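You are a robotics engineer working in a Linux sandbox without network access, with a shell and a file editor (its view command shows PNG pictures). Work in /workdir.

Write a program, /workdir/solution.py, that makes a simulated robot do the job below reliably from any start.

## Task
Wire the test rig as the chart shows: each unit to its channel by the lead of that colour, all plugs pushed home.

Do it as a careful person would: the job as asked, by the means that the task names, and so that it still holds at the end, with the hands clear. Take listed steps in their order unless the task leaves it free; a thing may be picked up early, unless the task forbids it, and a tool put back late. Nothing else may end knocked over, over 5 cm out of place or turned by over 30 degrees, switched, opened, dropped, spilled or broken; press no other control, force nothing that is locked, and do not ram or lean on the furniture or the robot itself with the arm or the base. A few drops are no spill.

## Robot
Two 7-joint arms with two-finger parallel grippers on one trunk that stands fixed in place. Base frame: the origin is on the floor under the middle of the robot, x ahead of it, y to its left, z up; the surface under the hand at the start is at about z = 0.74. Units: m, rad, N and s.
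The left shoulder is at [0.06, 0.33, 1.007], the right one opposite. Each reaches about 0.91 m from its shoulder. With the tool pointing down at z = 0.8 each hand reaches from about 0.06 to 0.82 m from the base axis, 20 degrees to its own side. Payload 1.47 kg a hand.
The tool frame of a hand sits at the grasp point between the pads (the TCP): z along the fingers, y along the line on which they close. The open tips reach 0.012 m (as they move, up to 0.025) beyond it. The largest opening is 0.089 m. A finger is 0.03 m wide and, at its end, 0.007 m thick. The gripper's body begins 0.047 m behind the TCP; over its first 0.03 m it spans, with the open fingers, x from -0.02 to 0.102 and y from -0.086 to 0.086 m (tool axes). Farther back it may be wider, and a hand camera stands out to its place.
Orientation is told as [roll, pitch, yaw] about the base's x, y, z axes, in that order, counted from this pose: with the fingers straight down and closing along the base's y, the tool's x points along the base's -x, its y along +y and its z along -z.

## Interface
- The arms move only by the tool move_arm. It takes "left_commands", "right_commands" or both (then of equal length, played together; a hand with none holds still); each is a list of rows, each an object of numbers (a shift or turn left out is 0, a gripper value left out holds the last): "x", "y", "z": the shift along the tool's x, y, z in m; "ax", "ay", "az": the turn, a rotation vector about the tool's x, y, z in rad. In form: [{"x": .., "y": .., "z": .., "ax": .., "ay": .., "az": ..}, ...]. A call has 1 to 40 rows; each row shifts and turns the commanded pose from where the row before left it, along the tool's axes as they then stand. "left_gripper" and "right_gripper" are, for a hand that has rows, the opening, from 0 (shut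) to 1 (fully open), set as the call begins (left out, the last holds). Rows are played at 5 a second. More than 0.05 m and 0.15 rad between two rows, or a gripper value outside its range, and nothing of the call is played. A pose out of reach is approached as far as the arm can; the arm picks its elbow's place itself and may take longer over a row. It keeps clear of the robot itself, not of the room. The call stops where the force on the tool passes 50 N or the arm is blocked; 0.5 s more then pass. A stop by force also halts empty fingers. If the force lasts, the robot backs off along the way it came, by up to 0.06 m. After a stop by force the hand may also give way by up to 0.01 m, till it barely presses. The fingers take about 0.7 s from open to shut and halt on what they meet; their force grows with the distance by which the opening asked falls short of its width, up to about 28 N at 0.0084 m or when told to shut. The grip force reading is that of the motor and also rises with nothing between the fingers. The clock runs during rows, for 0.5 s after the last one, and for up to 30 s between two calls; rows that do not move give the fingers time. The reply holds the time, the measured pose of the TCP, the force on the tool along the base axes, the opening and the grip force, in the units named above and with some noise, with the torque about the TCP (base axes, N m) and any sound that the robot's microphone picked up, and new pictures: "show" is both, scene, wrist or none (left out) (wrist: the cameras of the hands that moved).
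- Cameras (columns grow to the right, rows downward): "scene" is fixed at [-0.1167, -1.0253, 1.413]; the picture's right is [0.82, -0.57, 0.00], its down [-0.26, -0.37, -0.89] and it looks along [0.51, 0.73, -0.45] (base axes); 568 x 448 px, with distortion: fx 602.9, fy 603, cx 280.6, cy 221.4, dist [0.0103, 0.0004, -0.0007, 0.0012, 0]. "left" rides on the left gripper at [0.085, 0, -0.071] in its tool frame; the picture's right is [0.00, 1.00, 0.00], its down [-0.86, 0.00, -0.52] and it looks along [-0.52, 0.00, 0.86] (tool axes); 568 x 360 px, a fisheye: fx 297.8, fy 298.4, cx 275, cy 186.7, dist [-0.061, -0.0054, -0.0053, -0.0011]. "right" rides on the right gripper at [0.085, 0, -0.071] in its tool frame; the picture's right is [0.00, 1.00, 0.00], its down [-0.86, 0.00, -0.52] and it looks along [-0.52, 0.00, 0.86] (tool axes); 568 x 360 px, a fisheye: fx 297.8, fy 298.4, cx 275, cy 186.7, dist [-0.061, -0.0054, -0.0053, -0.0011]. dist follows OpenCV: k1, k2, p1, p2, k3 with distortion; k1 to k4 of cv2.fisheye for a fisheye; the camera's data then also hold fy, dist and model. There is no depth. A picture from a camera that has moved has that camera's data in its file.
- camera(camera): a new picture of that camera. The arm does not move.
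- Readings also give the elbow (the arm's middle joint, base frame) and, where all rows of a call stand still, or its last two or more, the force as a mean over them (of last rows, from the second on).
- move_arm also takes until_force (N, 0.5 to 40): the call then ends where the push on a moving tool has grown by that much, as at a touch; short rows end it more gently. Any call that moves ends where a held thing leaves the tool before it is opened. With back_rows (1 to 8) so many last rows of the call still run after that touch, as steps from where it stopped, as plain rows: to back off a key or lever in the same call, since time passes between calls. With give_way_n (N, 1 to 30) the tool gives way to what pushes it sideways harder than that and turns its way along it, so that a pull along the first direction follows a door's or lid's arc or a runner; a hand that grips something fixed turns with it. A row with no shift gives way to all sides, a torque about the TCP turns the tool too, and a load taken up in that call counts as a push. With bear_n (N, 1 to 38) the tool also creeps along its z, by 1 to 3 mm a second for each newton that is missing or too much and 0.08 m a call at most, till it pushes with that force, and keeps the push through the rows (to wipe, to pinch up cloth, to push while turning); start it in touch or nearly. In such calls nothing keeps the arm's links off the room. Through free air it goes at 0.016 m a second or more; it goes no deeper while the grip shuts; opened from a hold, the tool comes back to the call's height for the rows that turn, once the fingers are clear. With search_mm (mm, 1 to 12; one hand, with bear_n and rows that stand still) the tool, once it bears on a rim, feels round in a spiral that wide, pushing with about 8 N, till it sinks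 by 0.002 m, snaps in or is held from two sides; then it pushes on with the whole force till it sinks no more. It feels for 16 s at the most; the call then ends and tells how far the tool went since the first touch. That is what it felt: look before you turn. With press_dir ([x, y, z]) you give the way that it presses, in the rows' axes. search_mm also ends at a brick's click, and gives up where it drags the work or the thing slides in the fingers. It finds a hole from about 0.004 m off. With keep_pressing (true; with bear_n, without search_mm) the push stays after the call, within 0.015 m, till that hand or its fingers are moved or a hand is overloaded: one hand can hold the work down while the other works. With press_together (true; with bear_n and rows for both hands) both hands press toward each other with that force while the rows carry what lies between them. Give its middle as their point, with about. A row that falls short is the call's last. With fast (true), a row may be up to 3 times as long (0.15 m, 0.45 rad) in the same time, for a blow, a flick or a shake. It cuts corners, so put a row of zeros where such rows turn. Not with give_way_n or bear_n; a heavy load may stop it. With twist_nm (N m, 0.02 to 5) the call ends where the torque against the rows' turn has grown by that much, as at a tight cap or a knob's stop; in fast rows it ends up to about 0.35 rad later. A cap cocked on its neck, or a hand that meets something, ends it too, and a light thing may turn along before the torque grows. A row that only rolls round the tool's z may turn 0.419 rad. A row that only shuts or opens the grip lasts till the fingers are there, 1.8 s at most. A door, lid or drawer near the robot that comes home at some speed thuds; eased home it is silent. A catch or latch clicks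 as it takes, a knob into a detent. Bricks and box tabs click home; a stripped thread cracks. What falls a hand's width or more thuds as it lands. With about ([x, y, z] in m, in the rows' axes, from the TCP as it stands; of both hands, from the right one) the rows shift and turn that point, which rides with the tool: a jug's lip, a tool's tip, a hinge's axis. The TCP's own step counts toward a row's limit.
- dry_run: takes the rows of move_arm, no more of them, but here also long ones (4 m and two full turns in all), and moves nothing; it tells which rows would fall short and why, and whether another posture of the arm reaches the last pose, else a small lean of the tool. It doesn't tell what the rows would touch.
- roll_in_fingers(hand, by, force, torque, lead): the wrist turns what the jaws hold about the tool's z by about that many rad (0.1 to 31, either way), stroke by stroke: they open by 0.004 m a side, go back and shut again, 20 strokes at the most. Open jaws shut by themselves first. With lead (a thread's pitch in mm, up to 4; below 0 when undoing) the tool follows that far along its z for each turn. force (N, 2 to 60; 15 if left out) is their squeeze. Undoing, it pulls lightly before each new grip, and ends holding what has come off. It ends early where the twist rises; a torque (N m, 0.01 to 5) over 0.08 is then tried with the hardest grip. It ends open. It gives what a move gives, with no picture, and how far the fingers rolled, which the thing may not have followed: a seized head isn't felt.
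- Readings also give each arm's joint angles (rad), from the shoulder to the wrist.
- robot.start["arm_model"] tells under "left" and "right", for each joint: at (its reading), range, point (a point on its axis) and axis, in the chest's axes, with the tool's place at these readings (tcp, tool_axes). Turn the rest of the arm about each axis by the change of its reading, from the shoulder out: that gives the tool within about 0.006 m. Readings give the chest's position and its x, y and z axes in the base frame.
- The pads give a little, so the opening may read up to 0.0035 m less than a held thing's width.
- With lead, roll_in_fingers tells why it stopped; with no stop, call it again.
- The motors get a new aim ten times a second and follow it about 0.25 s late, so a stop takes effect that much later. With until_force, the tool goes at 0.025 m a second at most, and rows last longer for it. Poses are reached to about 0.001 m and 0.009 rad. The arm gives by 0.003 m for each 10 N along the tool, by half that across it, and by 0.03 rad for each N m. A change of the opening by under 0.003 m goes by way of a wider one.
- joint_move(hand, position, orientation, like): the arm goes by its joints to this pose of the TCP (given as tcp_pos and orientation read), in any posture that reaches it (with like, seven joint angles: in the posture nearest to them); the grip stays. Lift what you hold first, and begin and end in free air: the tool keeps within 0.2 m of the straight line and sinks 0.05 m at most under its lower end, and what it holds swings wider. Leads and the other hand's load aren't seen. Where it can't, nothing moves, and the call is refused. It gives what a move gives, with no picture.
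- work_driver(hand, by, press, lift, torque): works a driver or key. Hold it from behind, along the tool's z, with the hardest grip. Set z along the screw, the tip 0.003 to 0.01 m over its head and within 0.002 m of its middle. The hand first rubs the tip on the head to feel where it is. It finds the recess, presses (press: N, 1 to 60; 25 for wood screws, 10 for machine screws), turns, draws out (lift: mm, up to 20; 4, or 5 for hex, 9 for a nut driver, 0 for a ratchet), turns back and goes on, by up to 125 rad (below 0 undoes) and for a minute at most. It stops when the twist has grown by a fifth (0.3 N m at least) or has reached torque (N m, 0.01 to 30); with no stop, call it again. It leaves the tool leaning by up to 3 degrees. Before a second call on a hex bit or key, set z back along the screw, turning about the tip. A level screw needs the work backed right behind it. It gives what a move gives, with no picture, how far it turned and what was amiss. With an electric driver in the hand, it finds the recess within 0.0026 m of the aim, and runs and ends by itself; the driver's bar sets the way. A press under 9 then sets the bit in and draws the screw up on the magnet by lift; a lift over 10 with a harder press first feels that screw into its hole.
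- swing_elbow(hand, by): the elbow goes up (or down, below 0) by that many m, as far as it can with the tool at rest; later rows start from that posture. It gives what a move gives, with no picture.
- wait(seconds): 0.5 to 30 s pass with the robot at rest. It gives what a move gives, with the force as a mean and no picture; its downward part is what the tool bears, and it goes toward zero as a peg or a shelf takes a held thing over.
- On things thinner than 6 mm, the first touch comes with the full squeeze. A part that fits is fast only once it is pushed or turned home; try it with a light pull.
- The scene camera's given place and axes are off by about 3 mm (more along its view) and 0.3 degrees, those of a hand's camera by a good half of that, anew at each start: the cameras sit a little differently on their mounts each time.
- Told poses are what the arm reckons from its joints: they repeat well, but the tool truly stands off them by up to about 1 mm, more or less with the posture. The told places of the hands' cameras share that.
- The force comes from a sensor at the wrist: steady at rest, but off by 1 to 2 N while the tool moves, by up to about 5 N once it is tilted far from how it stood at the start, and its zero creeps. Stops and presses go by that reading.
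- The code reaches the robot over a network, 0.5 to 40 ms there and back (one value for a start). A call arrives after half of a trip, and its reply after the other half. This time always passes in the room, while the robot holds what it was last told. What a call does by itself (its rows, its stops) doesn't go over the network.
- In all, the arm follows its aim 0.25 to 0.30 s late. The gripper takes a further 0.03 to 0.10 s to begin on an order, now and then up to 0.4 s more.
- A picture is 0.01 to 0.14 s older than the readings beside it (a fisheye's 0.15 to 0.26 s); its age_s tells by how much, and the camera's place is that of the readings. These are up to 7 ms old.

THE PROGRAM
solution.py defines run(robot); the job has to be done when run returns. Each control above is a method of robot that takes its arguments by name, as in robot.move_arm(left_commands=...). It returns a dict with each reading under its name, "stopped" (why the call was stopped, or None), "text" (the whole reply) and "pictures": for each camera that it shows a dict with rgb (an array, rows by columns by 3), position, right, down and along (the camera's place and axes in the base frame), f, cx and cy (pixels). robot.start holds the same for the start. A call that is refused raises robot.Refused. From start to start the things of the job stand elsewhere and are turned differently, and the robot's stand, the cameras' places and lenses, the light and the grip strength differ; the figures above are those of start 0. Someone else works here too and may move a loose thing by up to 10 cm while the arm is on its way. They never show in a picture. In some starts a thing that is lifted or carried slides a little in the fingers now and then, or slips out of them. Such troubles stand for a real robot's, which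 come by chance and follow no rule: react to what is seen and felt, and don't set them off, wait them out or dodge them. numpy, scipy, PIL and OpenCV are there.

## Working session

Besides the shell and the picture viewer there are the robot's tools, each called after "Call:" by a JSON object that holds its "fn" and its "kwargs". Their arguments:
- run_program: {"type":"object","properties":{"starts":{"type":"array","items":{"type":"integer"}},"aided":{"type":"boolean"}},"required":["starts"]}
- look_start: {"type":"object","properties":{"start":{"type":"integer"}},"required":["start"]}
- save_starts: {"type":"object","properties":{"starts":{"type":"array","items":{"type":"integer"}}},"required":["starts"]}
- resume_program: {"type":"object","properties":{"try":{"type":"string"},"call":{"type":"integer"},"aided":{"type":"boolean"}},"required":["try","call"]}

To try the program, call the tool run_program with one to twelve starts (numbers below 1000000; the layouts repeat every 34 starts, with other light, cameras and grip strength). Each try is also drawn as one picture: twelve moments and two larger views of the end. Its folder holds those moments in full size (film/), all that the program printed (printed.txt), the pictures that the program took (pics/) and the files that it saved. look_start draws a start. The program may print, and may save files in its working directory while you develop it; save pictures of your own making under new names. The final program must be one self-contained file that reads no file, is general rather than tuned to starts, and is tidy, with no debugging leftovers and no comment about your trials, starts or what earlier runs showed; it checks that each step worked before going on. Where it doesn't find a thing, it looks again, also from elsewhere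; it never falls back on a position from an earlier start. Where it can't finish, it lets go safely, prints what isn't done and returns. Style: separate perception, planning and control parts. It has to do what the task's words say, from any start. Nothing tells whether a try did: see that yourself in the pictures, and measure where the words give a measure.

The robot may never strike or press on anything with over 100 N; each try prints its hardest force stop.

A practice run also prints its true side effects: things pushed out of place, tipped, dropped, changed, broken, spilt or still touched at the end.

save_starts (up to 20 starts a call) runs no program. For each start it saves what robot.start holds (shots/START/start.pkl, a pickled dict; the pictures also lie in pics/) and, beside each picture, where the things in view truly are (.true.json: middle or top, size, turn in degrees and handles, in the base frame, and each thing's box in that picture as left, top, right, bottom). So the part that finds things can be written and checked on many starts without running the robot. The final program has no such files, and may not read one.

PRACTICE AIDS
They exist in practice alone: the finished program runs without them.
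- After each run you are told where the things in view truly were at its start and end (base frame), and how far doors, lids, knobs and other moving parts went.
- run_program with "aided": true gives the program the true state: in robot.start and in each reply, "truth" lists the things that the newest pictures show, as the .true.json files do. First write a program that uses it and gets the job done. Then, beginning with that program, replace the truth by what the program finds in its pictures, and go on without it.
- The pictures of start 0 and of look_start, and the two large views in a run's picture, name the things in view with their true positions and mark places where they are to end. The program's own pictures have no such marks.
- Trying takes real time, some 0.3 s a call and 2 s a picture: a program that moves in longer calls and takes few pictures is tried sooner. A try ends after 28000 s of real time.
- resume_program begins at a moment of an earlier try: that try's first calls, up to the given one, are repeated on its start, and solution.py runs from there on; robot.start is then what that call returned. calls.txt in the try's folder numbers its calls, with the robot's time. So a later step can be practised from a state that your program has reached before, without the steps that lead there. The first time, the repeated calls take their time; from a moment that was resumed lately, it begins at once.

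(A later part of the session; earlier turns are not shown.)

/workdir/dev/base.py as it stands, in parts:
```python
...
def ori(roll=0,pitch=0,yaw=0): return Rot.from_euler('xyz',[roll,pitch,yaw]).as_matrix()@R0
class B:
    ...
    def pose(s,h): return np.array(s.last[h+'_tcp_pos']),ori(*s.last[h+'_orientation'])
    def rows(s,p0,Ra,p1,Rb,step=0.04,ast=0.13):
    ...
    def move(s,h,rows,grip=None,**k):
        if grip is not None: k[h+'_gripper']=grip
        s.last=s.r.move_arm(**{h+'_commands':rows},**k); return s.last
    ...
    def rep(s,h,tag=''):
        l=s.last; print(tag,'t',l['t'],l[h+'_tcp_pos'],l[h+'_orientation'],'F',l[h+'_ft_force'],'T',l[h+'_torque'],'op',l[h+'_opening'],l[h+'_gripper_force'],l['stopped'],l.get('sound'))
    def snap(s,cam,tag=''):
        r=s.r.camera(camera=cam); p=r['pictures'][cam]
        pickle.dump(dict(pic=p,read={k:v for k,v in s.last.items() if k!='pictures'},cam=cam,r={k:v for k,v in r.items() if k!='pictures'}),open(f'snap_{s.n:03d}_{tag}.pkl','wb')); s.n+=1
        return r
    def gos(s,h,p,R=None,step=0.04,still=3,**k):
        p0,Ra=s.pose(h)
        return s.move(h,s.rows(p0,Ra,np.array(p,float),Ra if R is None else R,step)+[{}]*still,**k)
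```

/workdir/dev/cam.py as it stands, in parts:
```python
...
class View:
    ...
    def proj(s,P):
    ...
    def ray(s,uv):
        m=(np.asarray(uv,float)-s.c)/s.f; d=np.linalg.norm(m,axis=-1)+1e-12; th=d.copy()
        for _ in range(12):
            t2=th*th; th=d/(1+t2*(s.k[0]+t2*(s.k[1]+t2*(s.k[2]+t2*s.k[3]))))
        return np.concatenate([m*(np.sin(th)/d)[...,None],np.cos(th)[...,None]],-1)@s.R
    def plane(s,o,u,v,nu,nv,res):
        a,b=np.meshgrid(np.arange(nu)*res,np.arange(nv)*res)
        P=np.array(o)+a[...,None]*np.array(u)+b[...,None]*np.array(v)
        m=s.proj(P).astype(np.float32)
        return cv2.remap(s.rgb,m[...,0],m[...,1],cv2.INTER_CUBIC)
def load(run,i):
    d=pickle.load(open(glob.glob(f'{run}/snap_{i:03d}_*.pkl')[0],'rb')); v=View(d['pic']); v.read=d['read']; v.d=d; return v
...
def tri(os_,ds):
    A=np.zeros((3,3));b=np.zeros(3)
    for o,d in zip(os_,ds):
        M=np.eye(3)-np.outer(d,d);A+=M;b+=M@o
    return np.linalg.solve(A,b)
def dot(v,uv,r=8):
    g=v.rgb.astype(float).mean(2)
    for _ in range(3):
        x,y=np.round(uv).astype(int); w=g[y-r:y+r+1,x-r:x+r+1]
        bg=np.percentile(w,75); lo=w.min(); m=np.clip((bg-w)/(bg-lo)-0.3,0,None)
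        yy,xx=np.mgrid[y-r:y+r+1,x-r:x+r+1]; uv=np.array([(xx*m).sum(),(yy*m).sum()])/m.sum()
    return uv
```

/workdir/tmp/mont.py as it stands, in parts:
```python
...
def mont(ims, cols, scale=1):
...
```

```bash
cd /workdir; head -9 runs/005_start0/printed.txt; cat > tmp/m2.py <<'E'
import sys; sys.path[:0]=['dev','tmp']
from cam import *; from mont import mont
np.set_printoptions(precision=4,suppress=True)
V=[load('runs/005_start0',i) for i in range(14)]
for y in [.2004,.0899,-.015,-.065,-.115,-.165,-.27]:
    P=np.array([.608,y,.777]);o=[]
    for i,v in enumerate(V[:7]):
        uv=v.proj(P)
        if 15<uv[0]<550 and 15<uv[1]<348 and (uv[1]<220 or 190<uv[0]<365): o.append((i,dot(v,uv)))
    if len(o)<2: continue
    P=tri([V[i].pos for i,_ in o],[V[i].ray(uv) for i,uv in o])
    print(P,[(i,*np.round(V[i].proj(P)-uv,1).tolist()) for i,uv in o])
cv2.imwrite('tmp/a.png',mont([v.rgb[160:,175:375,::-1] for v in V[7:12]]+[cv2.resize(V[13].rgb[...,::-1],(200,200))],3,3))
a=np.radians(6);d=np.array([np.cos(a),np.sin(a),0]);n=np.array([np.sin(a),-np.cos(a),0])
cv2.imwrite('tmp/b.png',mont([V[i].plane(np.array([.485,.191,.7475])-.06*d-.02*n,d,n,1200,400,1e-4)[...,::-1] for i in (6,7)],1))
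E
python3 tmp/m2.py
```

```text
 t 1.8 [0.3495, -0.4502, 1.0498] [0.003, -0.002, 0.002] F [0.1, 0.3, 0.0] T [-0.05, 0.02, 0.01] op 0.0887 0.0 None None
[0.5, 0.15, 0.95] t 3.7 [0.5004, 0.1502, 0.95] [0.003, -0.396, -0.002] F [0.4, -0.5, 1.0] T [0.07, 0.12, 0.03] op 0.0887 0.2 None None
[0.5, -0.05, 1.0] t 6.1 [0.4999, -0.0502, 1.0007] [0.0, -0.702, -0.002] F [0.9, -1.2, 1.9] T [0.14, 0.29, 0.12] op 0.0887 0.1 None None
[0.56, 0.2, 0.86] t 8.8 [0.5593, 0.2001, 0.859] [-0.007, -0.403, 0.005] F [0.5, -0.6, 0.8] T [0.09, 0.12, 0.04] op 0.0887 0.0 None None
[0.56, -0.05, 0.86] t 11.4 [0.56, -0.05, 0.8594] [0.005, -0.4, 0.002] F [0.2, -0.8, 1.0] T [0.11, 0.09, 0.05] op 0.0887 0.0 None None
[0.58, 0.1, 0.81] t 13.3 [0.5803, 0.0996, 0.8101] [0.0, 0.001, -0.004] F [0.1, 0.1, -0.2] T [-0.01, 0.02, 0.0] op 0.0887 0.0 None None
[0.58, 0.2, 0.81] t 15.1 [0.5805, 0.2007, 0.8097] [-0.001, 0.0, 0.0] F [-0.5, -0.1, -0.2] T [0.02, -0.07, 0.0] op 0.0887 0.1 None None
[0.52, 0.19, 0.8] t 16.7 [0.5197, 0.1897, 0.7998] [0.0, 0.0, 0.0] F [0.2, 0.5, 0.1] T [-0.07, 0.02, 0.0] op 0.0887 0.1 None None
 t 18.2 [0.5299, 0.1499, 0.7747] [-0.003, 0.003, 0.002] F [-0.1, 0.0, 0.2] T [0.01, -0.02, 0.01] op 0.0144 0.1 None None
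[0.6074 0.2    0.7765] [(0, 0.0, 0.0), (1, 0.4, -0.1), (2, 0.3, -0.9), (3, -0.3, 0.4), (5, -0.4, 0.5), (6, -0.4, 0.2)]
[0.6074 0.0898 0.7769] [(0, -0.1, 0.0), (1, 0.3, -0.2), (2, 0.1, -0.8), (3, -0.2, 0.4), (4, -0.3, 0.8)]
[ 0.6075 -0.0153  0.7773] [(0, -0.1, 0.2), (1, 0.2, -0.1), (2, 0.1, -0.4), (3, -0.3, 0.5)]
[ 0.608  -0.0654  0.7769] [(0, 0.1, 0.1), (1, 0.1, -0.2), (3, -0.3, 0.2)]
[ 0.6083 -0.1156  0.7768] [(0, 0.1, 0.1), (1, -0.1, -0.1), (3, -0.1, 0.0)]
[ 0.5807 -0.1502  0.7972] [(0, 1.1, 4.6), (1, 2.6, -5.7), (3, -6.3, -0.0)]
[ 0.608  -0.2705  0.7777] [(1, -0.1, -0.0), (3, 0.1, 0.1)]
```

View /workdir/tmp/a.png

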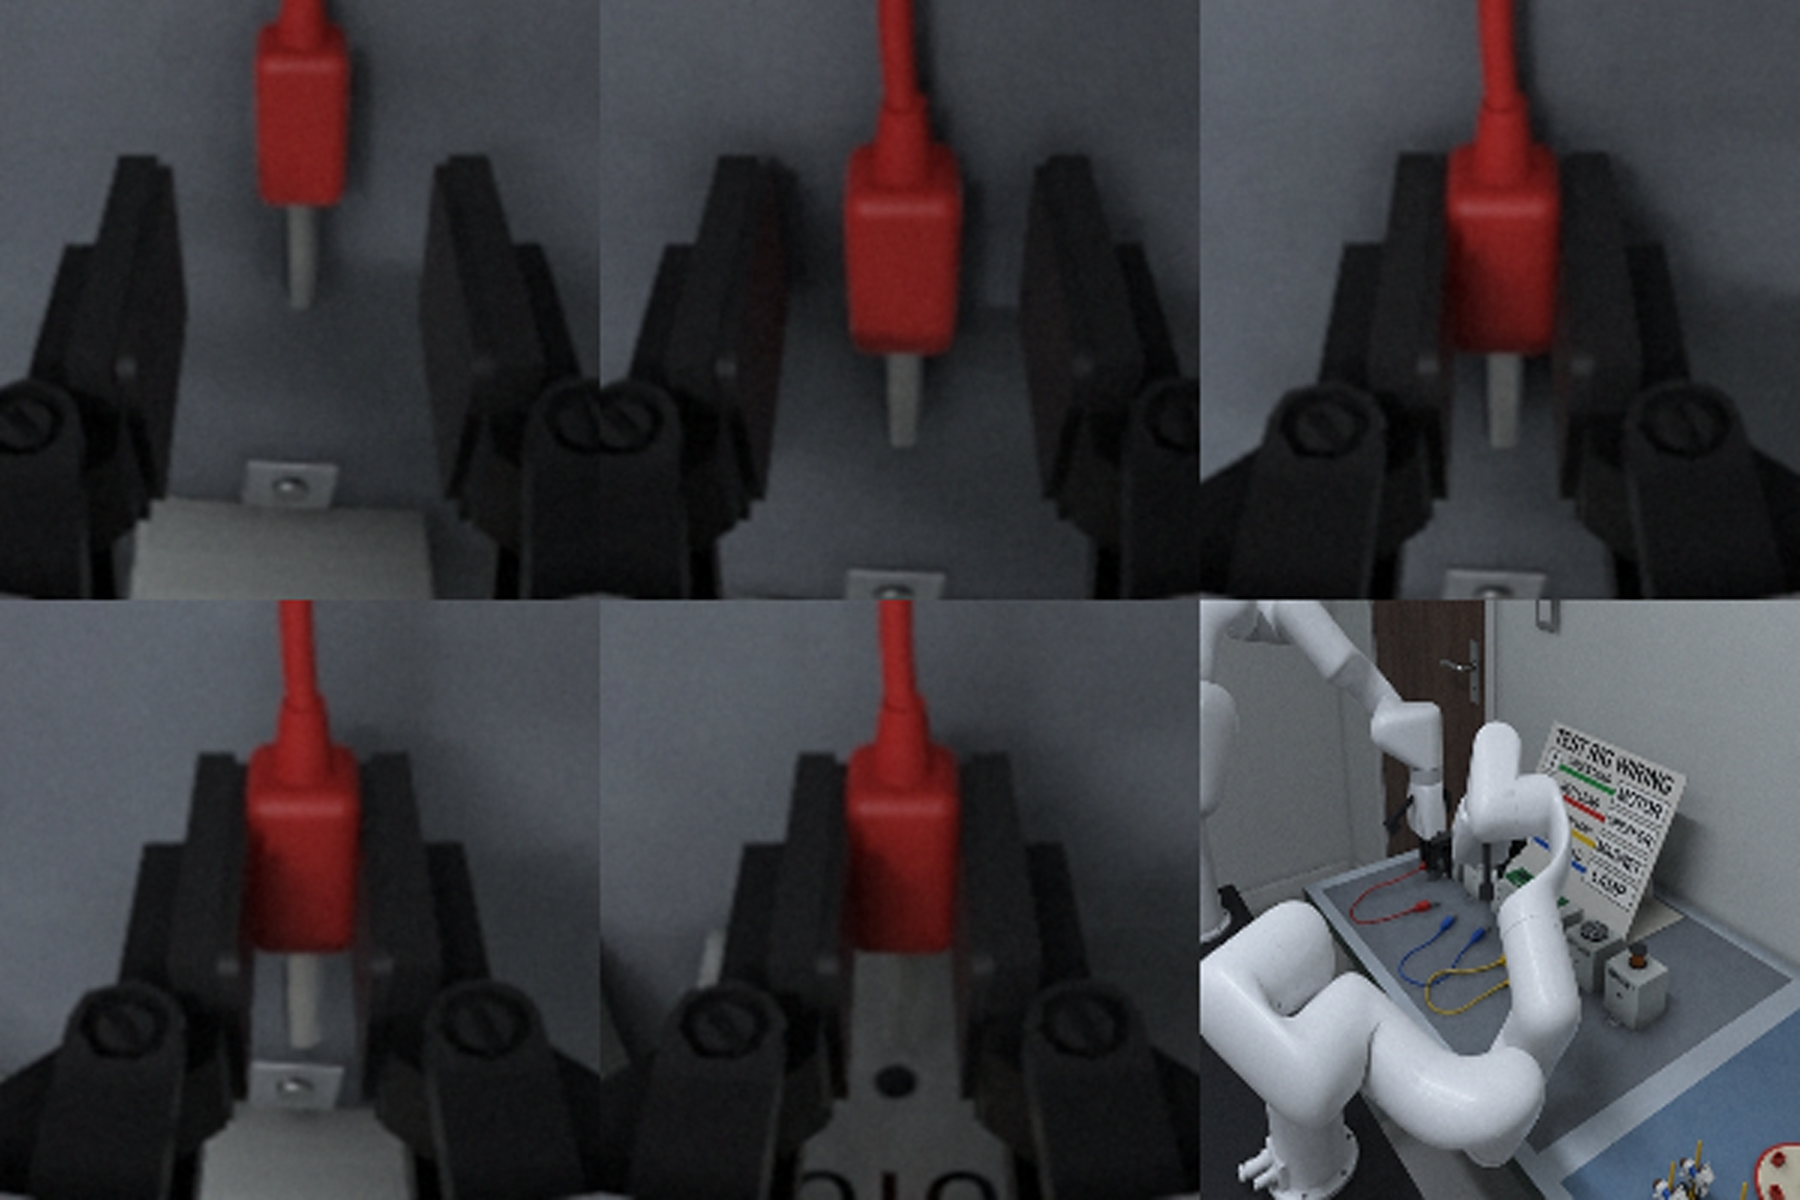

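View /workdir/tmp/b.png

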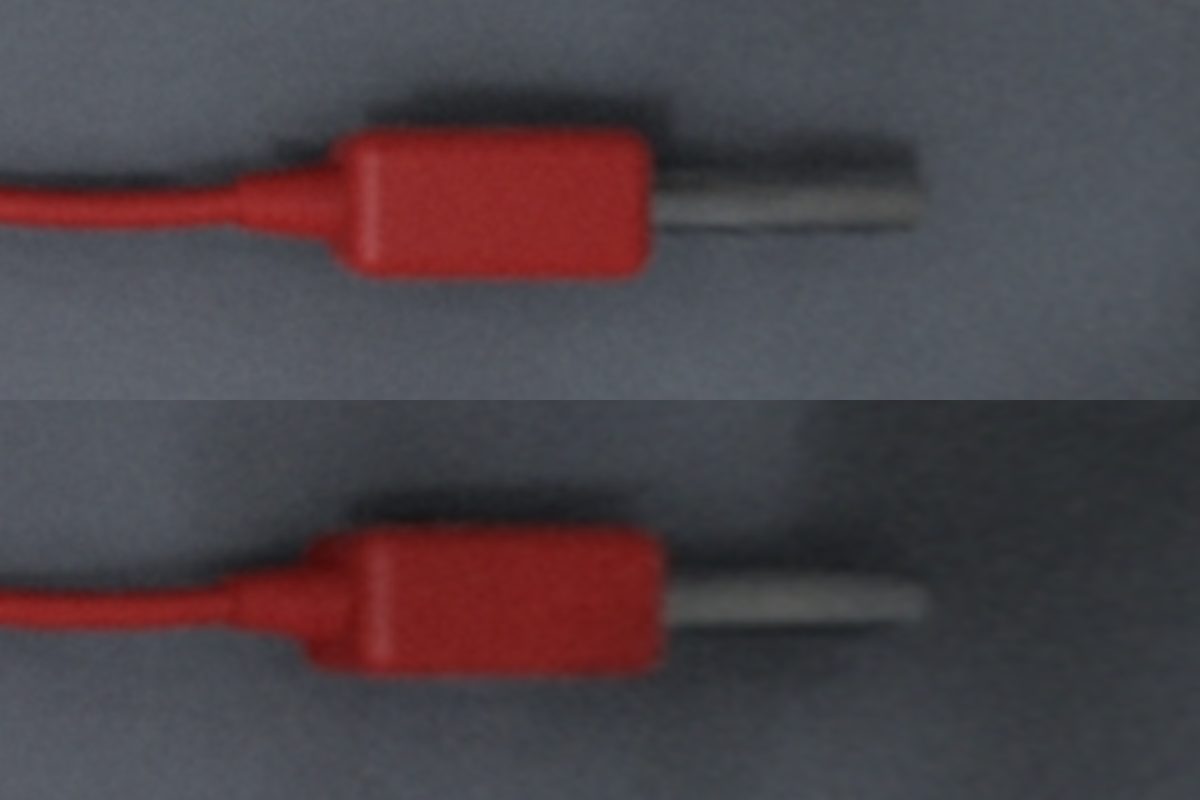

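```bash
cd /workdir; tail -12 runs/005_start0/calls.txt; cat dev/base.py > solution.py; cat >> solution.py <<'E'
def run(robot):
    b=B(robot)
    t0=time.time()
    h='left'
    b.rep(h)
    def extra():
        print('   ',[l for l in b.last['text'].split('\n') if not l.startswith(('left_','right_','chest','t:','left j','right j'))], [k for k in b.last if not k.startswith(('left_','right_','chest'))])
    for dy,dz in [(0.004,0),(0.003,0),(0.002,0),(0.001,0),(-0.001,0),(-0.002,0),(-0.003,0),(0,0.003),(0,0.002),(0,0.001),(0,-0.001),(0,-0.002),(0,-0.003)]:
        for k in range(2): b.gos(h,[0.560,0.2005+dy,0.7965+dz],ori(),still=0,step=0.005)
        b.rep(h,f'pre {dy} {dz}')
        b.move(h,[{'x':-0.002}]*6,until_force=4); b.rep(h,'   push'); extra()
    for k in range(2): b.gos(h,[0.560,0.2005,0.7965],ori(),still=1,step=0.005)
    b.snap(h)
    for i in range(13):
        b.move(h,[{'x':-0.0015}]*2+[{}]*2); b.rep(h,'   in'); extra()
        if abs(b.last['left_ft_force'][0])>20: break
    r=b.snap(h); print([t for t in r['truth'] if t['name']=='red plug'])
    print(time.time()-t0)
E
```

```text
22 27.0 s move_arm
23 27.1 s camera
24 28.2 s move_arm
25 28.2 s camera
26 29.6 s move_arm
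27 29.6 s camera
28 31.1 s move_arm
29 31.1 s camera
30 33.7 s move_arm
31 34.9 s move_arm
32 34.9 s camera
33 34.9 s camera
```

Call:
{"fn": "resume_program", "kwargs": {"try": "runs/005_start0", "call": 28, "aided": true}}

```text
start 0: the program ran to its end; ended at 87 s after 54 calls; force stops 0; side effects: rig red lead a is still touched; picture: runs/006_start0/film.png
truly, at the start (base frame, m): red lead middle [0.369, 0.139, 0.743]; red plug middle [0.485, 0.191, 0.747], turned -84.0 degrees; red plug middle [0.493, 0.111, 0.747], turned -84.0 degrees; blue lead middle [0.411, -0.055, 0.743]; blue plug middle [0.506, 0.029, 0.747], turned -64.0 degrees; blue plug middle [0.538, -0.044, 0.747], turned -69.0 degrees; yellow lead middle [0.417, -0.155, 0.744]; yellow plug middle [0.546, -0.147, 0.747], turned -101.0 degrees; yellow plug middle [0.524, -0.201, 0.747], turned -95.0 degrees; green lead middle [0.342, -0.368, 0.743]; green plug middle [0.444, -0.293, 0.747], turned -72.0 degrees; green plug middle [0.469, -0.369, 0.747], turned -72.0 degrees; wiring chart middle [0.848, -0.038, 0.873], turned -91.0 degrees
truly, at the end (base frame, m): red lead middle [0.434, 0.192, 0.75]; red plug middle [0.591, 0.2, 0.779], turned -90.0 degrees; red plug middle [0.496, 0.107, 0.747], turned -107.0 degrees; blue lead middle [0.411, -0.055, 0.743]; blue plug middle [0.506, 0.029, 0.747], turned -64.0 degrees; blue plug middle [0.538, -0.044, 0.747], turned -69.0 degrees; yellow lead middle [0.417, -0.155, 0.744]; yellow plug middle [0.546, -0.147, 0.747], turned -101.0 degrees; yellow plug middle [0.524, -0.201, 0.747], turned -95.0 degrees; green lead middle [0.342, -0.368, 0.743]; green plug middle [0.444, -0.293, 0.747], turned -72.0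 degrees; green plug middle [0.469, -0.369, 0.747], turned -72.0 degrees; wiring chart middle [0.848, -0.038, 0.873], turned -91.0 degrees; pony middle [0.397, -0.674, 0.787], turned -90.0 degrees; pony middle [0.447, -0.674, 0.787], turned -90.0 degrees; pony middle [0.397, -0.74, 0.787], turned -90.0 degrees
02, 0.0] F [-3.1, 0.6, 1.5] T [-0.05, -0.03, 0.0] op 0.0148 27.9 None None
    [] ['stopped', 'text', 't', "left joints allow a turn about the tool's z of", 'truth', 'pictures']
   in t 76.4 [0.565, 0.2, 0.7973] [0.004, 0.002, 0.002] F [-7.9, 1.6, 4.0] T [-0.02, -0.03, 0.06] op 0.0148 27.8 None None
    [] ['stopped', 'text', 't', "left joints allow a turn about the tool's z of", 'truth', 'pictures']
   in t 77.7 [0.5652, 0.2, 0.7976] [0.004, 0.005, 0.0] F [-14.2, 2.2, 6.7] T [0.0, 0.01, 0.08] op 0.0148 27.5 None None
    [] ['stopped', 'text', 't', "left joints allow a turn about the tool's z of", 'truth', 'pictures']
   in t 79.0 [0.5741, 0.2, 0.7968] [0.0, 0.0, 0.0] F [-3.1, 0.6, 0.9] T [-0.02, 0.0, 0.01] op 0.0148 27.6 None None
    [] ['stopped', 'text', 't', "left joints allow a turn about the tool's z of", 'truth', 'pictures']
   in t 80.4 [0.5751, 0.1998, 0.7968] [0.002, 0.002, 0.0] F [-7.3, 0.5, 2.7] T [-0.01, 0.03, 0.01] op 0.0148 28.1 None None
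    [] ['stopped', 'text', 't', "left joints allow a turn about the tool's z of", 'truth', 'pictures']
   in t 81.7 [0.5777, 0.1999, 0.797] [0.002, 0.003, 0.0] F [-8.7, 0.6, 3.4] T [0.02, 0.05, 0.02] op 0.0148 27.9 None None
    [] ['stopped', 'text', 't', "left joints allow a turn about the tool's z of", 'truth', 'pictures']
   in t 83.0 [0.5808, 0.1999, 0.7971] [0.002, 0.003, 0.0] F [-8.8, 0.9, 3.7] T [-0.01, 0.06, 0.03] op 0.0148 27.4 None None
    [] ['stopped', 'text', 't', "left joints allow a turn about the tool's z of", 'truth', 'pictures']
   in t 84.4 [0.5815, 0.1999, 0.7972] [0.003, 0.009, 0.0] F [-12.5, 1.4, 5.3] T [0.04, 0.17, 0.04] op 0.0148 28.2 None None
    [] ['stopped', 'text', 't', "left joints allow a turn about the tool's z of", 'truth', 'pictures']
   in t 85.7 [0.5827, 0.1999, 0.7973] [0.003, 0.014, 0.0] F [-17.6, 2.0, 7.5] T [0.02, 0.17, 0.06] op 0.0148 27.7 None None
    [] ['stopped', 'text', 't', "left joints allow a turn about the tool's z of", 'truth', 'pictures']
   in t 87.0 [0.584, 0.2, 0.7976] [0.005, 0.018, 0.0] F [-20.8, 2.7, 9.2] T [0.04, 0.19, 0.09] op 0.0148 27.9 None None
    [] ['stopped', 'text', 't', "left joints allow a turn about the tool's z of", 'truth', 'pictures']
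[{'name': 'red plug', 'centre': [0.591, 0.2, 0.779], 'size': [0.015, 0.015, 0.07], 'yaw': -90.0, 'tilt': 92, 'foot_top_z': [0.77, 0.788]}, {'name': 'red plug', 'centre': [0.496, 0.107, 0.747], 'size': [0.015, 0.015, 0.07], 'yaw': -107.0, 'tilt': 90, 'foot_top_z': [0.74, 0.755]}]
122.1942446231842
```

```bash
cd /workdir; cat runs/006*/printed.txt | sed 's/the commanded pose now.*got//; s/the force on the tool changed by as much as was asked//' | grep -v "^    \[" | cut -c1-190; grep "^    \[" runs/006*/printed.txt | sed 's/row [0-9]*//' | sort | uniq -c
```

```text
 t 31.1 [0.5548, 0.201, 0.7959] [0.0, 0.003, 0.007] F [-0.3, 0.1, -0.2] T [-0.01, -0.05, 0.0] op 0.0148 28.3 None None
pre 0.004 0 t 32.8 [0.5592, 0.2047, 0.7955] [0.0, 0.005, -0.003] F [-0.1, -0.2, -0.1] T [0.02, -0.01, 0.0] op 0.0148 27.7 None None
   push t 34.2 [0.5638, 0.2044, 0.7955] [0.0, 0.005, -0.003] F [-0.8, -0.1, -0.4] T [-0.01, 0.03, -0.01] op 0.0148 27.8 stopped in row 5 (left hand): ;  None
pre 0.003 0 t 35.7 [0.5595, 0.2032, 0.7967] [0.0, 0.003, 0.005] F [0.1, -0.1, -0.1] T [0.02, 0.02, -0.01] op 0.0148 27.8 None None
   push t 37.2 [0.5635, 0.2026, 0.7961] [0.0, 0.005, 0.005] F [-1.6, 0.1, 0.2] T [-0.02, -0.04, 0.0] op 0.0148 28.4 stopped in row 5 (left hand): ;  None
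pre 0.002 0 t 38.6 [0.5596, 0.2025, 0.796] [-0.005, -0.003, 0.005] F [-0.1, -0.1, 0.0] T [0.0, -0.02, 0.0] op 0.0148 27.8 None None
   push t 40.1 [0.5634, 0.2028, 0.7956] [-0.005, -0.001, 0.005] F [-1.5, 0.1, 0.1] T [-0.02, -0.03, 0.0] op 0.0148 28.3 stopped in row 5 (left hand): ;  None
pre 0.001 0 t 41.7 [0.5606, 0.2009, 0.7966] [0.003, -0.009, -0.003] F [-0.4, 0.0, 0.1] T [0.0, -0.05, 0.0] op 0.0148 27.8 None None
   push t 43.1 [0.5641, 0.2007, 0.7968] [0.002, -0.009, -0.003] F [-0.9, -0.1, 0.6] T [-0.01, -0.07, -0.01] op 0.0148 28.0 stopped in row 4 (left hand): ;  None
pre -0.001 0 t 44.5 [0.5605, 0.1992, 0.7966] [0.0, 0.003, -0.005] F [0.0, 0.2, -0.1] T [-0.03, 0.01, 0.0] op 0.0148 28.0 None None
   push t 45.9 [0.5639, 0.1992, 0.7966] [0.0, 0.003, -0.003] F [-0.9, 0.3, 0.5] T [-0.04, -0.01, 0.0] op 0.0148 27.8 stopped in row 4 (left hand): ;  None
pre -0.002 0 t 47.4 [0.5602, 0.1979, 0.7965] [0.003, -0.009, 0.004] F [-0.2, 0.2, -0.2] T [-0.03, -0.03, 0.0] op 0.0148 28.2 None None
   push t 48.7 [0.5635, 0.1983, 0.7966] [0.003, -0.009, 0.005] F [-1.5, 0.7, 0.4] T [-0.03, -0.04, 0.02] op 0.0148 27.8 stopped in row 4 (left hand): ;  None
pre -0.003 0 t 50.2 [0.56, 0.197, 0.7964] [0.001, 0.003, -0.003] F [-0.1, 0.3, -0.2] T [-0.05, -0.01, 0.0] op 0.0148 28.3 None None
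   push t 51.6 [0.5635, 0.1969, 0.7958] [0.002, 0.007, -0.005] F [-1.2, 0.1, -0.3] T [-0.02, -0.02, 0.0] op 0.0148 27.7 stopped in row 5 (left hand): ;  None
pre 0 0.003 t 53.3 [0.561, 0.2006, 0.8007] [-0.003, 0.0, 0.003] F [-0.1, 0.1, -0.2] T [0.0, 0.0, 0.0] op 0.0148 28.6 None None
   push t 55.0 [0.5722, 0.2, 0.7996] [-0.001, -0.005, 0.002] F [-1.3, -0.5, -2.2] T [-0.04, 0.06, -0.03] op 0.0148 27.5 None None
pre 0 0.002 t 57.0 [0.5598, 0.2, 0.7982] [0.004, -0.002, -0.005] F [-0.1, 0.4, -0.3] T [-0.05, -0.01, 0.0] op 0.0148 28.8 None None
   push t 58.7 [0.5656, 0.1999, 0.7983] [0.004, -0.004, -0.005] F [-0.5, 0.0, 0.7] T [-0.01, -0.04, 0.0] op 0.0148 28.2 stopped in row 6 (left hand): ;  None
pre 0 0.001 t 60.3 [0.5602, 0.2004, 0.7973] [-0.004, 0.002, 0.004] F [0.3, 0.2, -0.2] T [-0.03, 0.05, 0.0] op 0.0148 27.9 None None
   push t 61.8 [0.5645, 0.2006, 0.7977] [-0.004, 0.002, 0.004] F [-0.7, 0.0, 1.3] T [0.02, -0.07, 0.01] op 0.0148 28.4 stopped in row 5 (left hand): ;  None
pre 0 -0.001 t 63.5 [0.5603, 0.2006, 0.7952] [0.003, -0.002, 0.003] F [0.1, 0.0, 0.1] T [-0.01, 0.02, 0.0] op 0.0148 28.3 None None
   push t 64.9 [0.5636, 0.2002, 0.7949] [0.005, 0.002, 0.002] F [-1.1, 0.2, 0.4] T [-0.02, 0.0, 0.0] op 0.0148 28.1 stopped in row 5 (left hand): ;  None
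pre 0 -0.002 t 66.4 [0.5606, 0.2003, 0.7952] [-0.003, 0.007, 0.002] F [-0.2, 0.1, -0.1] T [-0.02, -0.03, 0.0] op 0.0148 27.8 None None
   push t 67.7 [0.5636, 0.1999, 0.795] [-0.002, 0.007, 0.002] F [-0.6, -0.1, -0.1] T [0.0, 0.03, 0.0] op 0.0148 28.2 stopped in row 4 (left hand): ;  None
pre 0 -0.003 t 69.2 [0.5603, 0.1995, 0.7938] [0.0, -0.005, -0.007] F [-0.4, 0.0, 0.0] T [0.01, -0.06, 0.0] op 0.0148 27.6 None None
   push t 70.5 [0.5633, 0.2001, 0.7939] [0.0, -0.005, -0.007] F [-0.9, -0.1, 0.2] T [0.01, 0.0, -0.01] op 0.0148 27.8 stopped in row 4 (left hand): ;  None
   in t 73.7 [0.5625, 0.2004, 0.797] [0.0, -0.005, 0.002] F [0.1, 0.1, 0.0] T [-0.01, 0.01, 0.0] op 0.0148 27.6 None None
   in t 75.0 [0.5647, 0.2002, 0.7972] [0.002, -0.002, 0.0] F [-3.1, 0.6, 1.5] T [-0.05, -0.03, 0.0] op 0.0148 27.9 None None
   in t 76.4 [0.565, 0.2, 0.7973] [0.004, 0.002, 0.002] F [-7.9, 1.6, 4.0] T [-0.02, -0.03, 0.06] op 0.0148 27.8 None None
   in t 77.7 [0.5652, 0.2, 0.7976] [0.004, 0.005, 0.0] F [-14.2, 2.2, 6.7] T [0.0, 0.01, 0.08] op 0.0148 27.5 None None
   in t 79.0 [0.5741, 0.2, 0.7968] [0.0, 0.0, 0.0] F [-3.1, 0.6, 0.9] T [-0.02, 0.0, 0.01] op 0.0148 27.6 None None
   in t 80.4 [0.5751, 0.1998, 0.7968] [0.002, 0.002, 0.0] F [-7.3, 0.5, 2.7] T [-0.01, 0.03, 0.01] op 0.0148 28.1 None None
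   in t 81.7 [0.5777, 0.1999, 0.797] [0.002, 0.003, 0.0] F [-8.7, 0.6, 3.4] T [0.02, 0.05, 0.02] op 0.0148 27.9 None None
   in t 83.0 [0.5808, 0.1999, 0.7971] [0.002, 0.003, 0.0] F [-8.8, 0.9, 3.7] T [-0.01, 0.06, 0.03] op 0.0148 27.4 None None
   in t 84.4 [0.5815, 0.1999, 0.7972] [0.003, 0.009, 0.0] F [-12.5, 1.4, 5.3] T [0.04, 0.17, 0.04] op 0.0148 28.2 None None
   in t 85.7 [0.5827, 0.1999, 0.7973] [0.003, 0.014, 0.0] F [-17.6, 2.0, 7.5] T [0.02, 0.17, 0.06] op 0.0148 27.7 None None
   in t 87.0 [0.584, 0.2, 0.7976] [0.005, 0.018, 0.0] F [-20.8, 2.7, 9.2] T [0.04, 0.19, 0.09] op 0.0148 27.9 None None
[{'name': 'red plug', 'centre': [0.591, 0.2, 0.779], 'size': [0.015, 0.015, 0.07], 'yaw': -90.0, 'tilt': 92, 'foot_top_z': [0.77, 0.788]}, {'name': 'red plug', 'centre': [0.496, 0.107, 0.747
122.1942446231842
      5     ["stopped in  (left hand): the force on the tool changed by as much as was asked; the commanded pose now lies on the row's line, as far along as the tool got"] ['stopped', 'text', 't', "left joints allow a turn about the tool's z of", 'stopped in row 4 (left hand)', 'truth', 'pictures']
      6     ["stopped in  (left hand): the force on the tool changed by as much as was asked; the commanded pose now lies on the row's line, as far along as the tool got"] ['stopped', 'text', 't', "left joints allow a turn about the tool's z of", 'stopped in row 5 (left hand)', 'truth', 'pictures']
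      1     ["stopped in  (left hand): the force on the tool changed by as much as was asked; the commanded pose now lies on the row's line, as far along as the tool got"] ['stopped', 'text', 't', "left joints allow a turn about the tool's z of", 'stopped in row 6 (left hand)', 'truth', 'pictures']
     12     [] ['stopped', 'text', 't', "left joints allow a turn about the tool's z of", 'truth', 'pictures']
```

```bash
cd /workdir; cat >> dev/base.py <<'E'
    def rep(s,h,tag=''):
        l=s.last; print(tag,'t',l['t'],l[h+'_tcp_pos'],l[h+'_orientation'],'F',l[h+'_ft_force'],'T',l[h+'_torque'],'op',l[h+'_opening'],{k:(v[:150] if isinstance(v,str) else v) for k,v in l.items() if not k.startswith(('left','right','chest','stopped in')) and k not in('text','t','truth','pictures','arm_model') and v is not None}, [x for x in l['text'].split('\n') if ':' not in x])
E
cat dev/base.py > solution.py; cat >> solution.py <<'E'
def run(robot):
    b=B(robot)
    t0=time.time()
    h='left'
    for k in range(2): b.gos(h,[0.560,0.2000,0.7995],ori(),still=1,step=0.005)
    b.rep(h)
    for i in range(17):
        b.move(h,[{'x':-0.0015}]*2+[{}]*2); b.rep(h,'   in')
        if abs(b.last['left_ft_force'][0])>25: break
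    r=b.snap(h); print([t for t in r['truth'] if t['name']=='red plug'][0])
    for i in range(10):
        b.move(h,[{'x':0.0015}]*2+[{}]*2); b.rep(h,'   out')
    b.move(h,[{'x':0.005}]*5); b.rep(h,'   out')
    r=b.snap(h); print([t for t in r['truth'] if t['name']=='red plug'][0])
    for k in range(2): b.gos(h,[0.561,0.2025,0.7970],ori(),still=1,step=0.005)
    b.move(h,[{}]*2,bear_n=20,press_dir=[-1,0,0],search_mm=6); b.rep(h,'search')
    r=b.snap(h); print([t for t in r['truth'] if t['name']=='red plug'][0])
    b.move(h,[{}]*2); b.rep(h,'after')
    b.move(h,[{}],grip=0.35); b.rep(h,'after')
    r=b.snap(h); print([t for t in r['truth'] if t['name']=='red plug'][0])
    b.move(h,[{'z':-0.02,'x':0.01}]*2); b.rep(h,'after')
    b.gos(h,[0.59,0.14,0.83],ori(0,0,1.2))
    r=b.snap(h); print([t for t in r['truth'] if t['name']=='red plug'][0])
    print(time.time()-t0)
E
```

```text
(no output)
```

Call:
{"fn": "resume_program", "kwargs": {"try": "runs/005_start0", "call": 28, "aided": true}}

```text
start 0: the program ran to its end; ended at 83 s after 39 calls; force stops 0; side effects: none; picture: runs/007_start0/film.png
truly, at the start (base frame, m): red lead middle [0.369, 0.139, 0.743]; red plug middle [0.485, 0.191, 0.747], turned -84.0 degrees; red plug middle [0.493, 0.111, 0.747], turned -84.0 degrees; blue lead middle [0.411, -0.055, 0.743]; blue plug middle [0.506, 0.029, 0.747], turned -64.0 degrees; blue plug middle [0.538, -0.044, 0.747], turned -69.0 degrees; yellow lead middle [0.417, -0.155, 0.744]; yellow plug middle [0.546, -0.147, 0.747], turned -101.0 degrees; yellow plug middle [0.524, -0.201, 0.747], turned -95.0 degrees; green lead middle [0.342, -0.368, 0.743]; green plug middle [0.444, -0.293, 0.747], turned -72.0 degrees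; green plug middle [0.469, -0.369, 0.747], turned -72.0 degrees; wiring chart middle [0.848, -0.038, 0.873], turned -91.0 degrees
truly, at the end (base frame, m): red lead middle [0.443, 0.199, 0.752]; red plug middle [0.598, 0.2, 0.78], turned -90.0 degrees; red plug middle [0.498, 0.103, 0.747], turned -117.0 degrees; blue lead middle [0.411, -0.055, 0.743]; blue plug middle [0.506, 0.029, 0.747], turned -64.0 degrees; blue plug middle [0.538, -0.044, 0.747], turned -69.0 degrees; yellow lead middle [0.417, -0.155, 0.744]; yellow plug middle [0.546, -0.147, 0.747], turned -101.0 degrees; yellow plug middle [0.524, -0.201, 0.747], turned -95.0 degrees; green lead middle [0.342, -0.368, 0.743]; green plug middle [0.444, -0.293, 0.747], turned -72.0 degrees; green plug middle [0.469, -0.369, 0.747], turned -72.0 degrees; wiring chart middle [0.848, -0.038, 0.873], turned -91.0 degrees; pony middle [0.397, -0.674, 0.787], turned -90.0 degrees; pony middle [0.447, -0.674, 0.787], turned -90.0 degrees; pony middle [0.397, -0.74, 0.787], turned -90.0 degrees
.7997] [0.004, 0.007, -0.001] F [-20.0, 3.2, 9.6] T [-0.03, -0.31, 0.16] op 0.0148 {} []
   out t 54.5 [0.5911, 0.2001, 0.7997] [0.004, 0.005, -0.002] F [-14.4, 1.7, 7.4] T [0.03, -0.24, 0.12] op 0.0148 {} []
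   out t 55.9 [0.5911, 0.2002, 0.7996] [0.002, 0.005, -0.002] F [-5.2, 0.4, 3.5] T [0.0, -0.06, 0.05] op 0.0148 {} []
   out t 57.2 [0.591, 0.2002, 0.7995] [0.0, 0.002, -0.002] F [2.5, 0.1, 1.0] T [-0.02, -0.08, 0.0] op 0.0148 {} []
   out t 58.5 [0.5909, 0.2003, 0.7995] [-0.002, -0.002, -0.004] F [8.5, -1.2, -2.8] T [-0.07, -0.09, -0.04] op 0.0148 {} []
   out t 59.9 [0.5872, 0.2002, 0.7992] [-0.004, 0.0, -0.004] F [8.9, -1.9, -2.9] T [-0.03, -0.06, -0.07] op 0.0148 {} []
   out t 61.2 [0.5845, 0.2001, 0.7994] [-0.002, 0.0, -0.004] F [8.8, -1.4, -2.5] T [-0.01, -0.05, -0.05] op 0.0148 {} []
   out t 62.5 [0.5789, 0.2001, 0.7993] [0.0, 0.0, -0.002] F [3.0, -0.2, 1.2] T [0.02, -0.1, 0.0] op 0.0148 {} []
   out t 63.9 [0.5762, 0.2001, 0.7995] [0.0, 0.004, -0.003] F [2.7, -0.1, 0.3] T [0.0, -0.1, -0.01] op 0.0148 {} []
   out t 65.2 [0.5715, 0.2001, 0.7993] [0.0, 0.005, -0.003] F [0.1, 0.5, 0.7] T [-0.05, -0.05, 0.01] op 0.0148 {} []
   out t 66.8 [0.5468, 0.2, 0.799] [0.0, 0.005, -0.003] F [-0.2, 0.4, 0.0] T [-0.06, -0.03, 0.0] op 0.0148 {} []
{'name': 'red plug', 'centre': [0.555, 0.2, 0.78], 'size': [0.015, 0.015, 0.07], 'yaw': -90.0, 'tilt': 90, 'foot_top_z': [0.772, 0.787]}
search t 76.7 [0.5906, 0.1999, 0.8006] [0.007, 0.042, 0.0] F [-2.9, 0.1, -0.1] T [-0.05, -0.14, -0.01] op 0.0148 {'stopped': 'stopped in row 2 (left hand): it sank and bears again, or is held from two sides; the commanded pose is now the measured one', 'the left tool went since the first touch': [0.0265, -0.0023, 0.0039]} []
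{'name': 'red plug', 'centre': [0.598, 0.2, 0.781], 'size': [0.015, 0.015, 0.07], 'yaw': -90.0, 'tilt': 88, 'foot_top_z': [0.772, 0.79]}
after t 77.7 [0.5906, 0.1999, 0.8005] [0.009, 0.04, 0.0] F [-1.6, 0.2, -0.7] T [-0.05, -0.16, 0.0] op 0.0148 {} []
after t 78.6 [0.5907, 0.2001, 0.8006] [0.009, 0.04, 0.0] F [-0.1, 0.0, -0.3] T [0.0, 0.01, 0.0] op 0.0308 {} []
{'name': 'red plug', 'centre': [0.598, 0.2, 0.78], 'size': [0.015, 0.015, 0.07], 'yaw': -90.0, 'tilt': 89, 'foot_top_z': [0.772, 0.788]}
after t 79.7 [0.5729, 0.1997, 0.8411] [0.007, 0.044, 0.0] F [0.3, 0.2, 0.1] T [-0.03, 0.02, 0.0] op 0.0308 {} []
{'name': 'red plug', 'centre': [0.598, 0.2, 0.78], 'size': [0.015, 0.015, 0.07], 'yaw': -90.0, 'tilt': 89, 'foot_top_z': [0.772, 0.788]}
96.54874968528748
```

```bash
cd /workdir; head -31 runs/007*/printed.txt
```

```text
 t 33.2 [0.5595, 0.2004, 0.7989] [0.0, 0.005, -0.003] F [-0.1, 0.1, -0.3] T [-0.01, -0.01, 0.0] op 0.0148 {} []
   in t 34.5 [0.5627, 0.1997, 0.7988] [0.0, 0.005, -0.003] F [-0.1, 0.2, -0.1] T [-0.03, -0.01, 0.0] op 0.0148 {} []
   in t 35.9 [0.5655, 0.2001, 0.799] [0.0, 0.005, -0.003] F [-0.5, 0.1, 0.1] T [-0.03, -0.01, -0.01] op 0.0148 {} []
   in t 37.2 [0.5692, 0.2003, 0.7996] [0.0, 0.003, -0.003] F [-0.2, -0.3, 0.5] T [-0.07, -0.14, -0.03] op 0.0148 {} []
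   in t 38.5 [0.5712, 0.2, 0.7993] [0.0, 0.005, -0.003] F [-0.5, 0.2, 0.7] T [-0.01, -0.04, 0.0] op 0.0148 {} []
   in t 39.9 [0.5738, 0.2002, 0.7997] [0.0, 0.003, -0.003] F [-2.7, 0.4, 2.7] T [-0.02, -0.11, 0.01] op 0.0148 {} []
   in t 41.2 [0.5774, 0.2001, 0.7995] [0.0, 0.003, -0.002] F [-3.3, 0.6, 2.6] T [0.02, -0.1, 0.03] op 0.0148 {} []
   in t 42.5 [0.5803, 0.2003, 0.7996] [0.0, 0.003, -0.003] F [-3.4, 0.3, 2.4] T [-0.03, -0.1, 0.0] op 0.0148 {} []
   in t 43.9 [0.5817, 0.2001, 0.7995] [0.0, 0.005, -0.003] F [-7.0, 0.6, 4.1] T [-0.03, -0.09, 0.02] op 0.0148 {} []
   in t 45.2 [0.5832, 0.2002, 0.7996] [0.002, 0.009, -0.001] F [-10.6, 1.8, 6.0] T [-0.01, -0.11, 0.06] op 0.0148 {} []
   in t 46.5 [0.5863, 0.2, 0.7996] [0.002, 0.007, -0.003] F [-9.3, 1.3, 5.7] T [-0.02, -0.1, 0.05] op 0.0148 {} []
   in t 47.9 [0.5901, 0.2002, 0.7995] [0.002, 0.009, -0.003] F [-9.3, 1.3, 5.4] T [0.01, -0.05, 0.04] op 0.0148 {} []
   in t 49.2 [0.5911, 0.2002, 0.7997] [0.002, 0.007, -0.001] F [-12.2, 1.5, 6.3] T [0.02, -0.12, 0.09] op 0.0148 {} []
   in t 50.5 [0.5911, 0.2001, 0.7997] [0.002, 0.007, -0.001] F [-20.2, 3.4, 9.7] T [-0.07, -0.33, 0.16] op 0.0148 {} []
   in t 51.9 [0.5911, 0.2001, 0.7997] [0.004, 0.007, -0.001] F [-29.1, 5.3, 13.6] T [-0.13, -0.45, 0.19] op 0.0148 {} []
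{'name': 'red plug', 'centre': [0.6, 0.2, 0.78], 'size': [0.015, 0.015, 0.07], 'yaw': -90.0, 'tilt': 90, 'foot_top_z': [0.772, 0.788]}
   out t 53.2 [0.5911, 0.2001, 0.7997] [0.004, 0.007, -0.001] F [-20.0, 3.2, 9.6] T [-0.03, -0.31, 0.16] op 0.0148 {} []
   out t 54.5 [0.5911, 0.2001, 0.7997] [0.004, 0.005, -0.002] F [-14.4, 1.7, 7.4] T [0.03, -0.24, 0.12] op 0.0148 {} []
   out t 55.9 [0.5911, 0.2002, 0.7996] [0.002, 0.005, -0.002] F [-5.2, 0.4, 3.5] T [0.0, -0.06, 0.05] op 0.0148 {} []
   out t 57.2 [0.591, 0.2002, 0.7995] [0.0, 0.002, -0.002] F [2.5, 0.1, 1.0] T [-0.02, -0.08, 0.0] op 0.0148 {} []
   out t 58.5 [0.5909, 0.2003, 0.7995] [-0.002, -0.002, -0.004] F [8.5, -1.2, -2.8] T [-0.07, -0.09, -0.04] op 0.0148 {} []
   out t 59.9 [0.5872, 0.2002, 0.7992] [-0.004, 0.0, -0.004] F [8.9, -1.9, -2.9] T [-0.03, -0.06, -0.07] op 0.0148 {} []
   out t 61.2 [0.5845, 0.2001, 0.7994] [-0.002, 0.0, -0.004] F [8.8, -1.4, -2.5] T [-0.01, -0.05, -0.05] op 0.0148 {} []
   out t 62.5 [0.5789, 0.2001, 0.7993] [0.0, 0.0, -0.002] F [3.0, -0.2, 1.2] T [0.02, -0.1, 0.0] op 0.0148 {} []
   out t 63.9 [0.5762, 0.2001, 0.7995] [0.0, 0.004, -0.003] F [2.7, -0.1, 0.3] T [0.0, -0.1, -0.01] op 0.0148 {} []
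   out t 65.2 [0.5715, 0.2001, 0.7993] [0.0, 0.005, -0.003] F [0.1, 0.5, 0.7] T [-0.05, -0.05, 0.01] op 0.0148 {} []
   out t 66.8 [0.5468, 0.2, 0.799] [0.0, 0.005, -0.003] F [-0.2, 0.4, 0.0] T [-0.06, -0.03, 0.0] op 0.0148 {} []
{'name': 'red plug', 'centre': [0.555, 0.2, 0.78], 'size': [0.015, 0.015, 0.07], 'yaw': -90.0, 'tilt': 90, 'foot_top_z': [0.772, 0.787]}
search t 76.7 [0.5906, 0.1999, 0.8006] [0.007, 0.042, 0.0] F [-2.9, 0.1, -0.1] T [-0.05, -0.14, -0.01] op 0.0148 {'stopped': 'stopped in row 2 (left hand): it sank and bears again, or is held from two sides; the commanded pose is now the measured one', 'the left tool went since the first touch': [0.0265, -0.0023, 0.0039]} []
{'name': 'red plug', 'centre': [0.598, 0.2, 0.781], 'size': [0.015, 0.015, 0.07], 'yaw': -90.0, 'tilt': 88, 'foot_top_z': [0.772, 0.79]}
after t 77.7 [0.5906, 0.1999, 0.8005] [0.009, 0.04, 0.0] F [-1.6, 0.2, -0.7] T [-0.05, -0.16, 0.0] op 0.0148 {} []
```

```bash
cd /workdir; cat > dev/base2.py <<'E'
class C(B):
    def __init__(s,robot):
        B.__init__(s,robot); s.cmd={h:s.pose(h) for h in('left','right')}
    def move(s,h,rows,grip=None,**k):
        p,R=s.cmd[h]
        for r in rows:
            p=p+R@[r.get(a,0) for a in 'xyz']; R=R@Rot.from_rotvec([r.get('a'+a,0) for a in 'xyz']).as_matrix()
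        r=B.move(s,h,rows,grip,**k)
        m=s.pose(h)
        if r['stopped'] or np.linalg.norm(m[0]-p)>0.02:
            print('  resync',r['stopped'],np.round(m[0]-p,4), r['text'].split('\n')[-1]); p,R=m
        s.cmd[h]=(p,R); return r
    def path(s,h,pts,step=0.03,still=0,**k):
        p0,Ra=s.cmd[h]; rows=[]
        for p,R in pts:
            p=np.array(p,float); rows+=s.rows(p0,Ra,p,R,step); p0,Ra=p,R
        rows+=[{}]*still
        for i in range(0,len(rows),40): r=s.move(h,rows[i:i+40],**k)
        return r
E
cat dev/base.py dev/base2.py > solution.py; cat >> solution.py <<'E'
SOCK=dict(zip(['motor','lamp','1','2','3','4','speaker','magnet'],-0.09+np.array([.29,.18,.075,.025,-.025,-.075,-.18,-.29])))
def run(robot):
    b=C(robot); t0=time.time()
    park={'left':[0.38,0.33,1.05],'right':[0.38,-0.42,1.05]}
    for h in park: b.path(h,[(park[h],ori())],0.045)
    def look(h):
        b.path(h,[([0.45,-0.09,1.05],ori(0,0.2,0))],0.045,still=1,grip=1); r=b.snap(h,'over'); b.snap('scene','sc')
        T=[t for t in r['truth'] if 'plug' in t['name']]
        print(' '.join(f"{t['name'][0]}({t['centre'][0]:.3f},{t['centre'][1]:.3f},{t['centre'][2]:.3f},{t['yaw']+90:.0f},{t['tilt']})" for t in T)); return T
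    prev='right'
    for h,col,side,sock in [('right','red',-1,'speaker'),('left','red',0,'2'),('left','green',1,'motor'),('right','green',0,'1'),('right','yellow',-1,'magnet'),('right','yellow',0,'3'),('right','blue',-1,'4'),('left','blue',0,'lamp')]:
        if h!=prev: b.path(prev,[(park[prev],ori())],0.045)
        prev=h
        T=look(h)
        t=max([t for t in T if t['name']==col+' plug' and t['centre'][2]<0.77],key=lambda t:side*t['centre'][1])
        a=np.radians((t['yaw']+90+180)%360-180); d=np.array([np.cos(a),np.sin(a),0]); c=np.array(t['centre'])-0.016*d
        b.path(h,[([c[0],c[1],0.90],ori(0,0,a/2)),([c[0],c[1],0.82],ori(0,0,a))],0.04,grip=0.38,still=1); b.snap(h,'hover')
        b.path(h,[([c[0],c[1],0.767],ori(0,0,a))],0.01); b.rep(h,'down')
        b.move(h,[{}],grip=0); b.rep(h,'grip')
        y=SOCK[sock]; x=0.6065-0.051-0.006
        b.path(h,[([c[0],c[1],0.86],ori(0,0,a)),([x-0.03,y,0.86],ori()),([x-0.01,y,0.7997],ori()),([x,y,0.7997],ori())],0.02,still=2); b.rep(h,'pre'); b.snap(h,'pre')
        b.move(h,[{'x':-0.002}]*8,until_force=6); b.rep(h,'in')
        if b.last['stopped']:
            b.move(h,[{}]*2,bear_n=12,press_dir=[-1,0,0],search_mm=6); b.rep(h,'search')
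        b.move(h,[{'x':-0.002}]*22,until_force=22); b.rep(h,'home'); b.snap(h,'home')
        b.move(h,[{}],grip=0.33); b.rep(h,'open')
        p=b.cmd[h][0]
        b.path(h,[(p+[-0.003,0,0.06],ori())],0.02)
        print(time.time()-t0)
    look(h)
E
```

```text
(no output)
```

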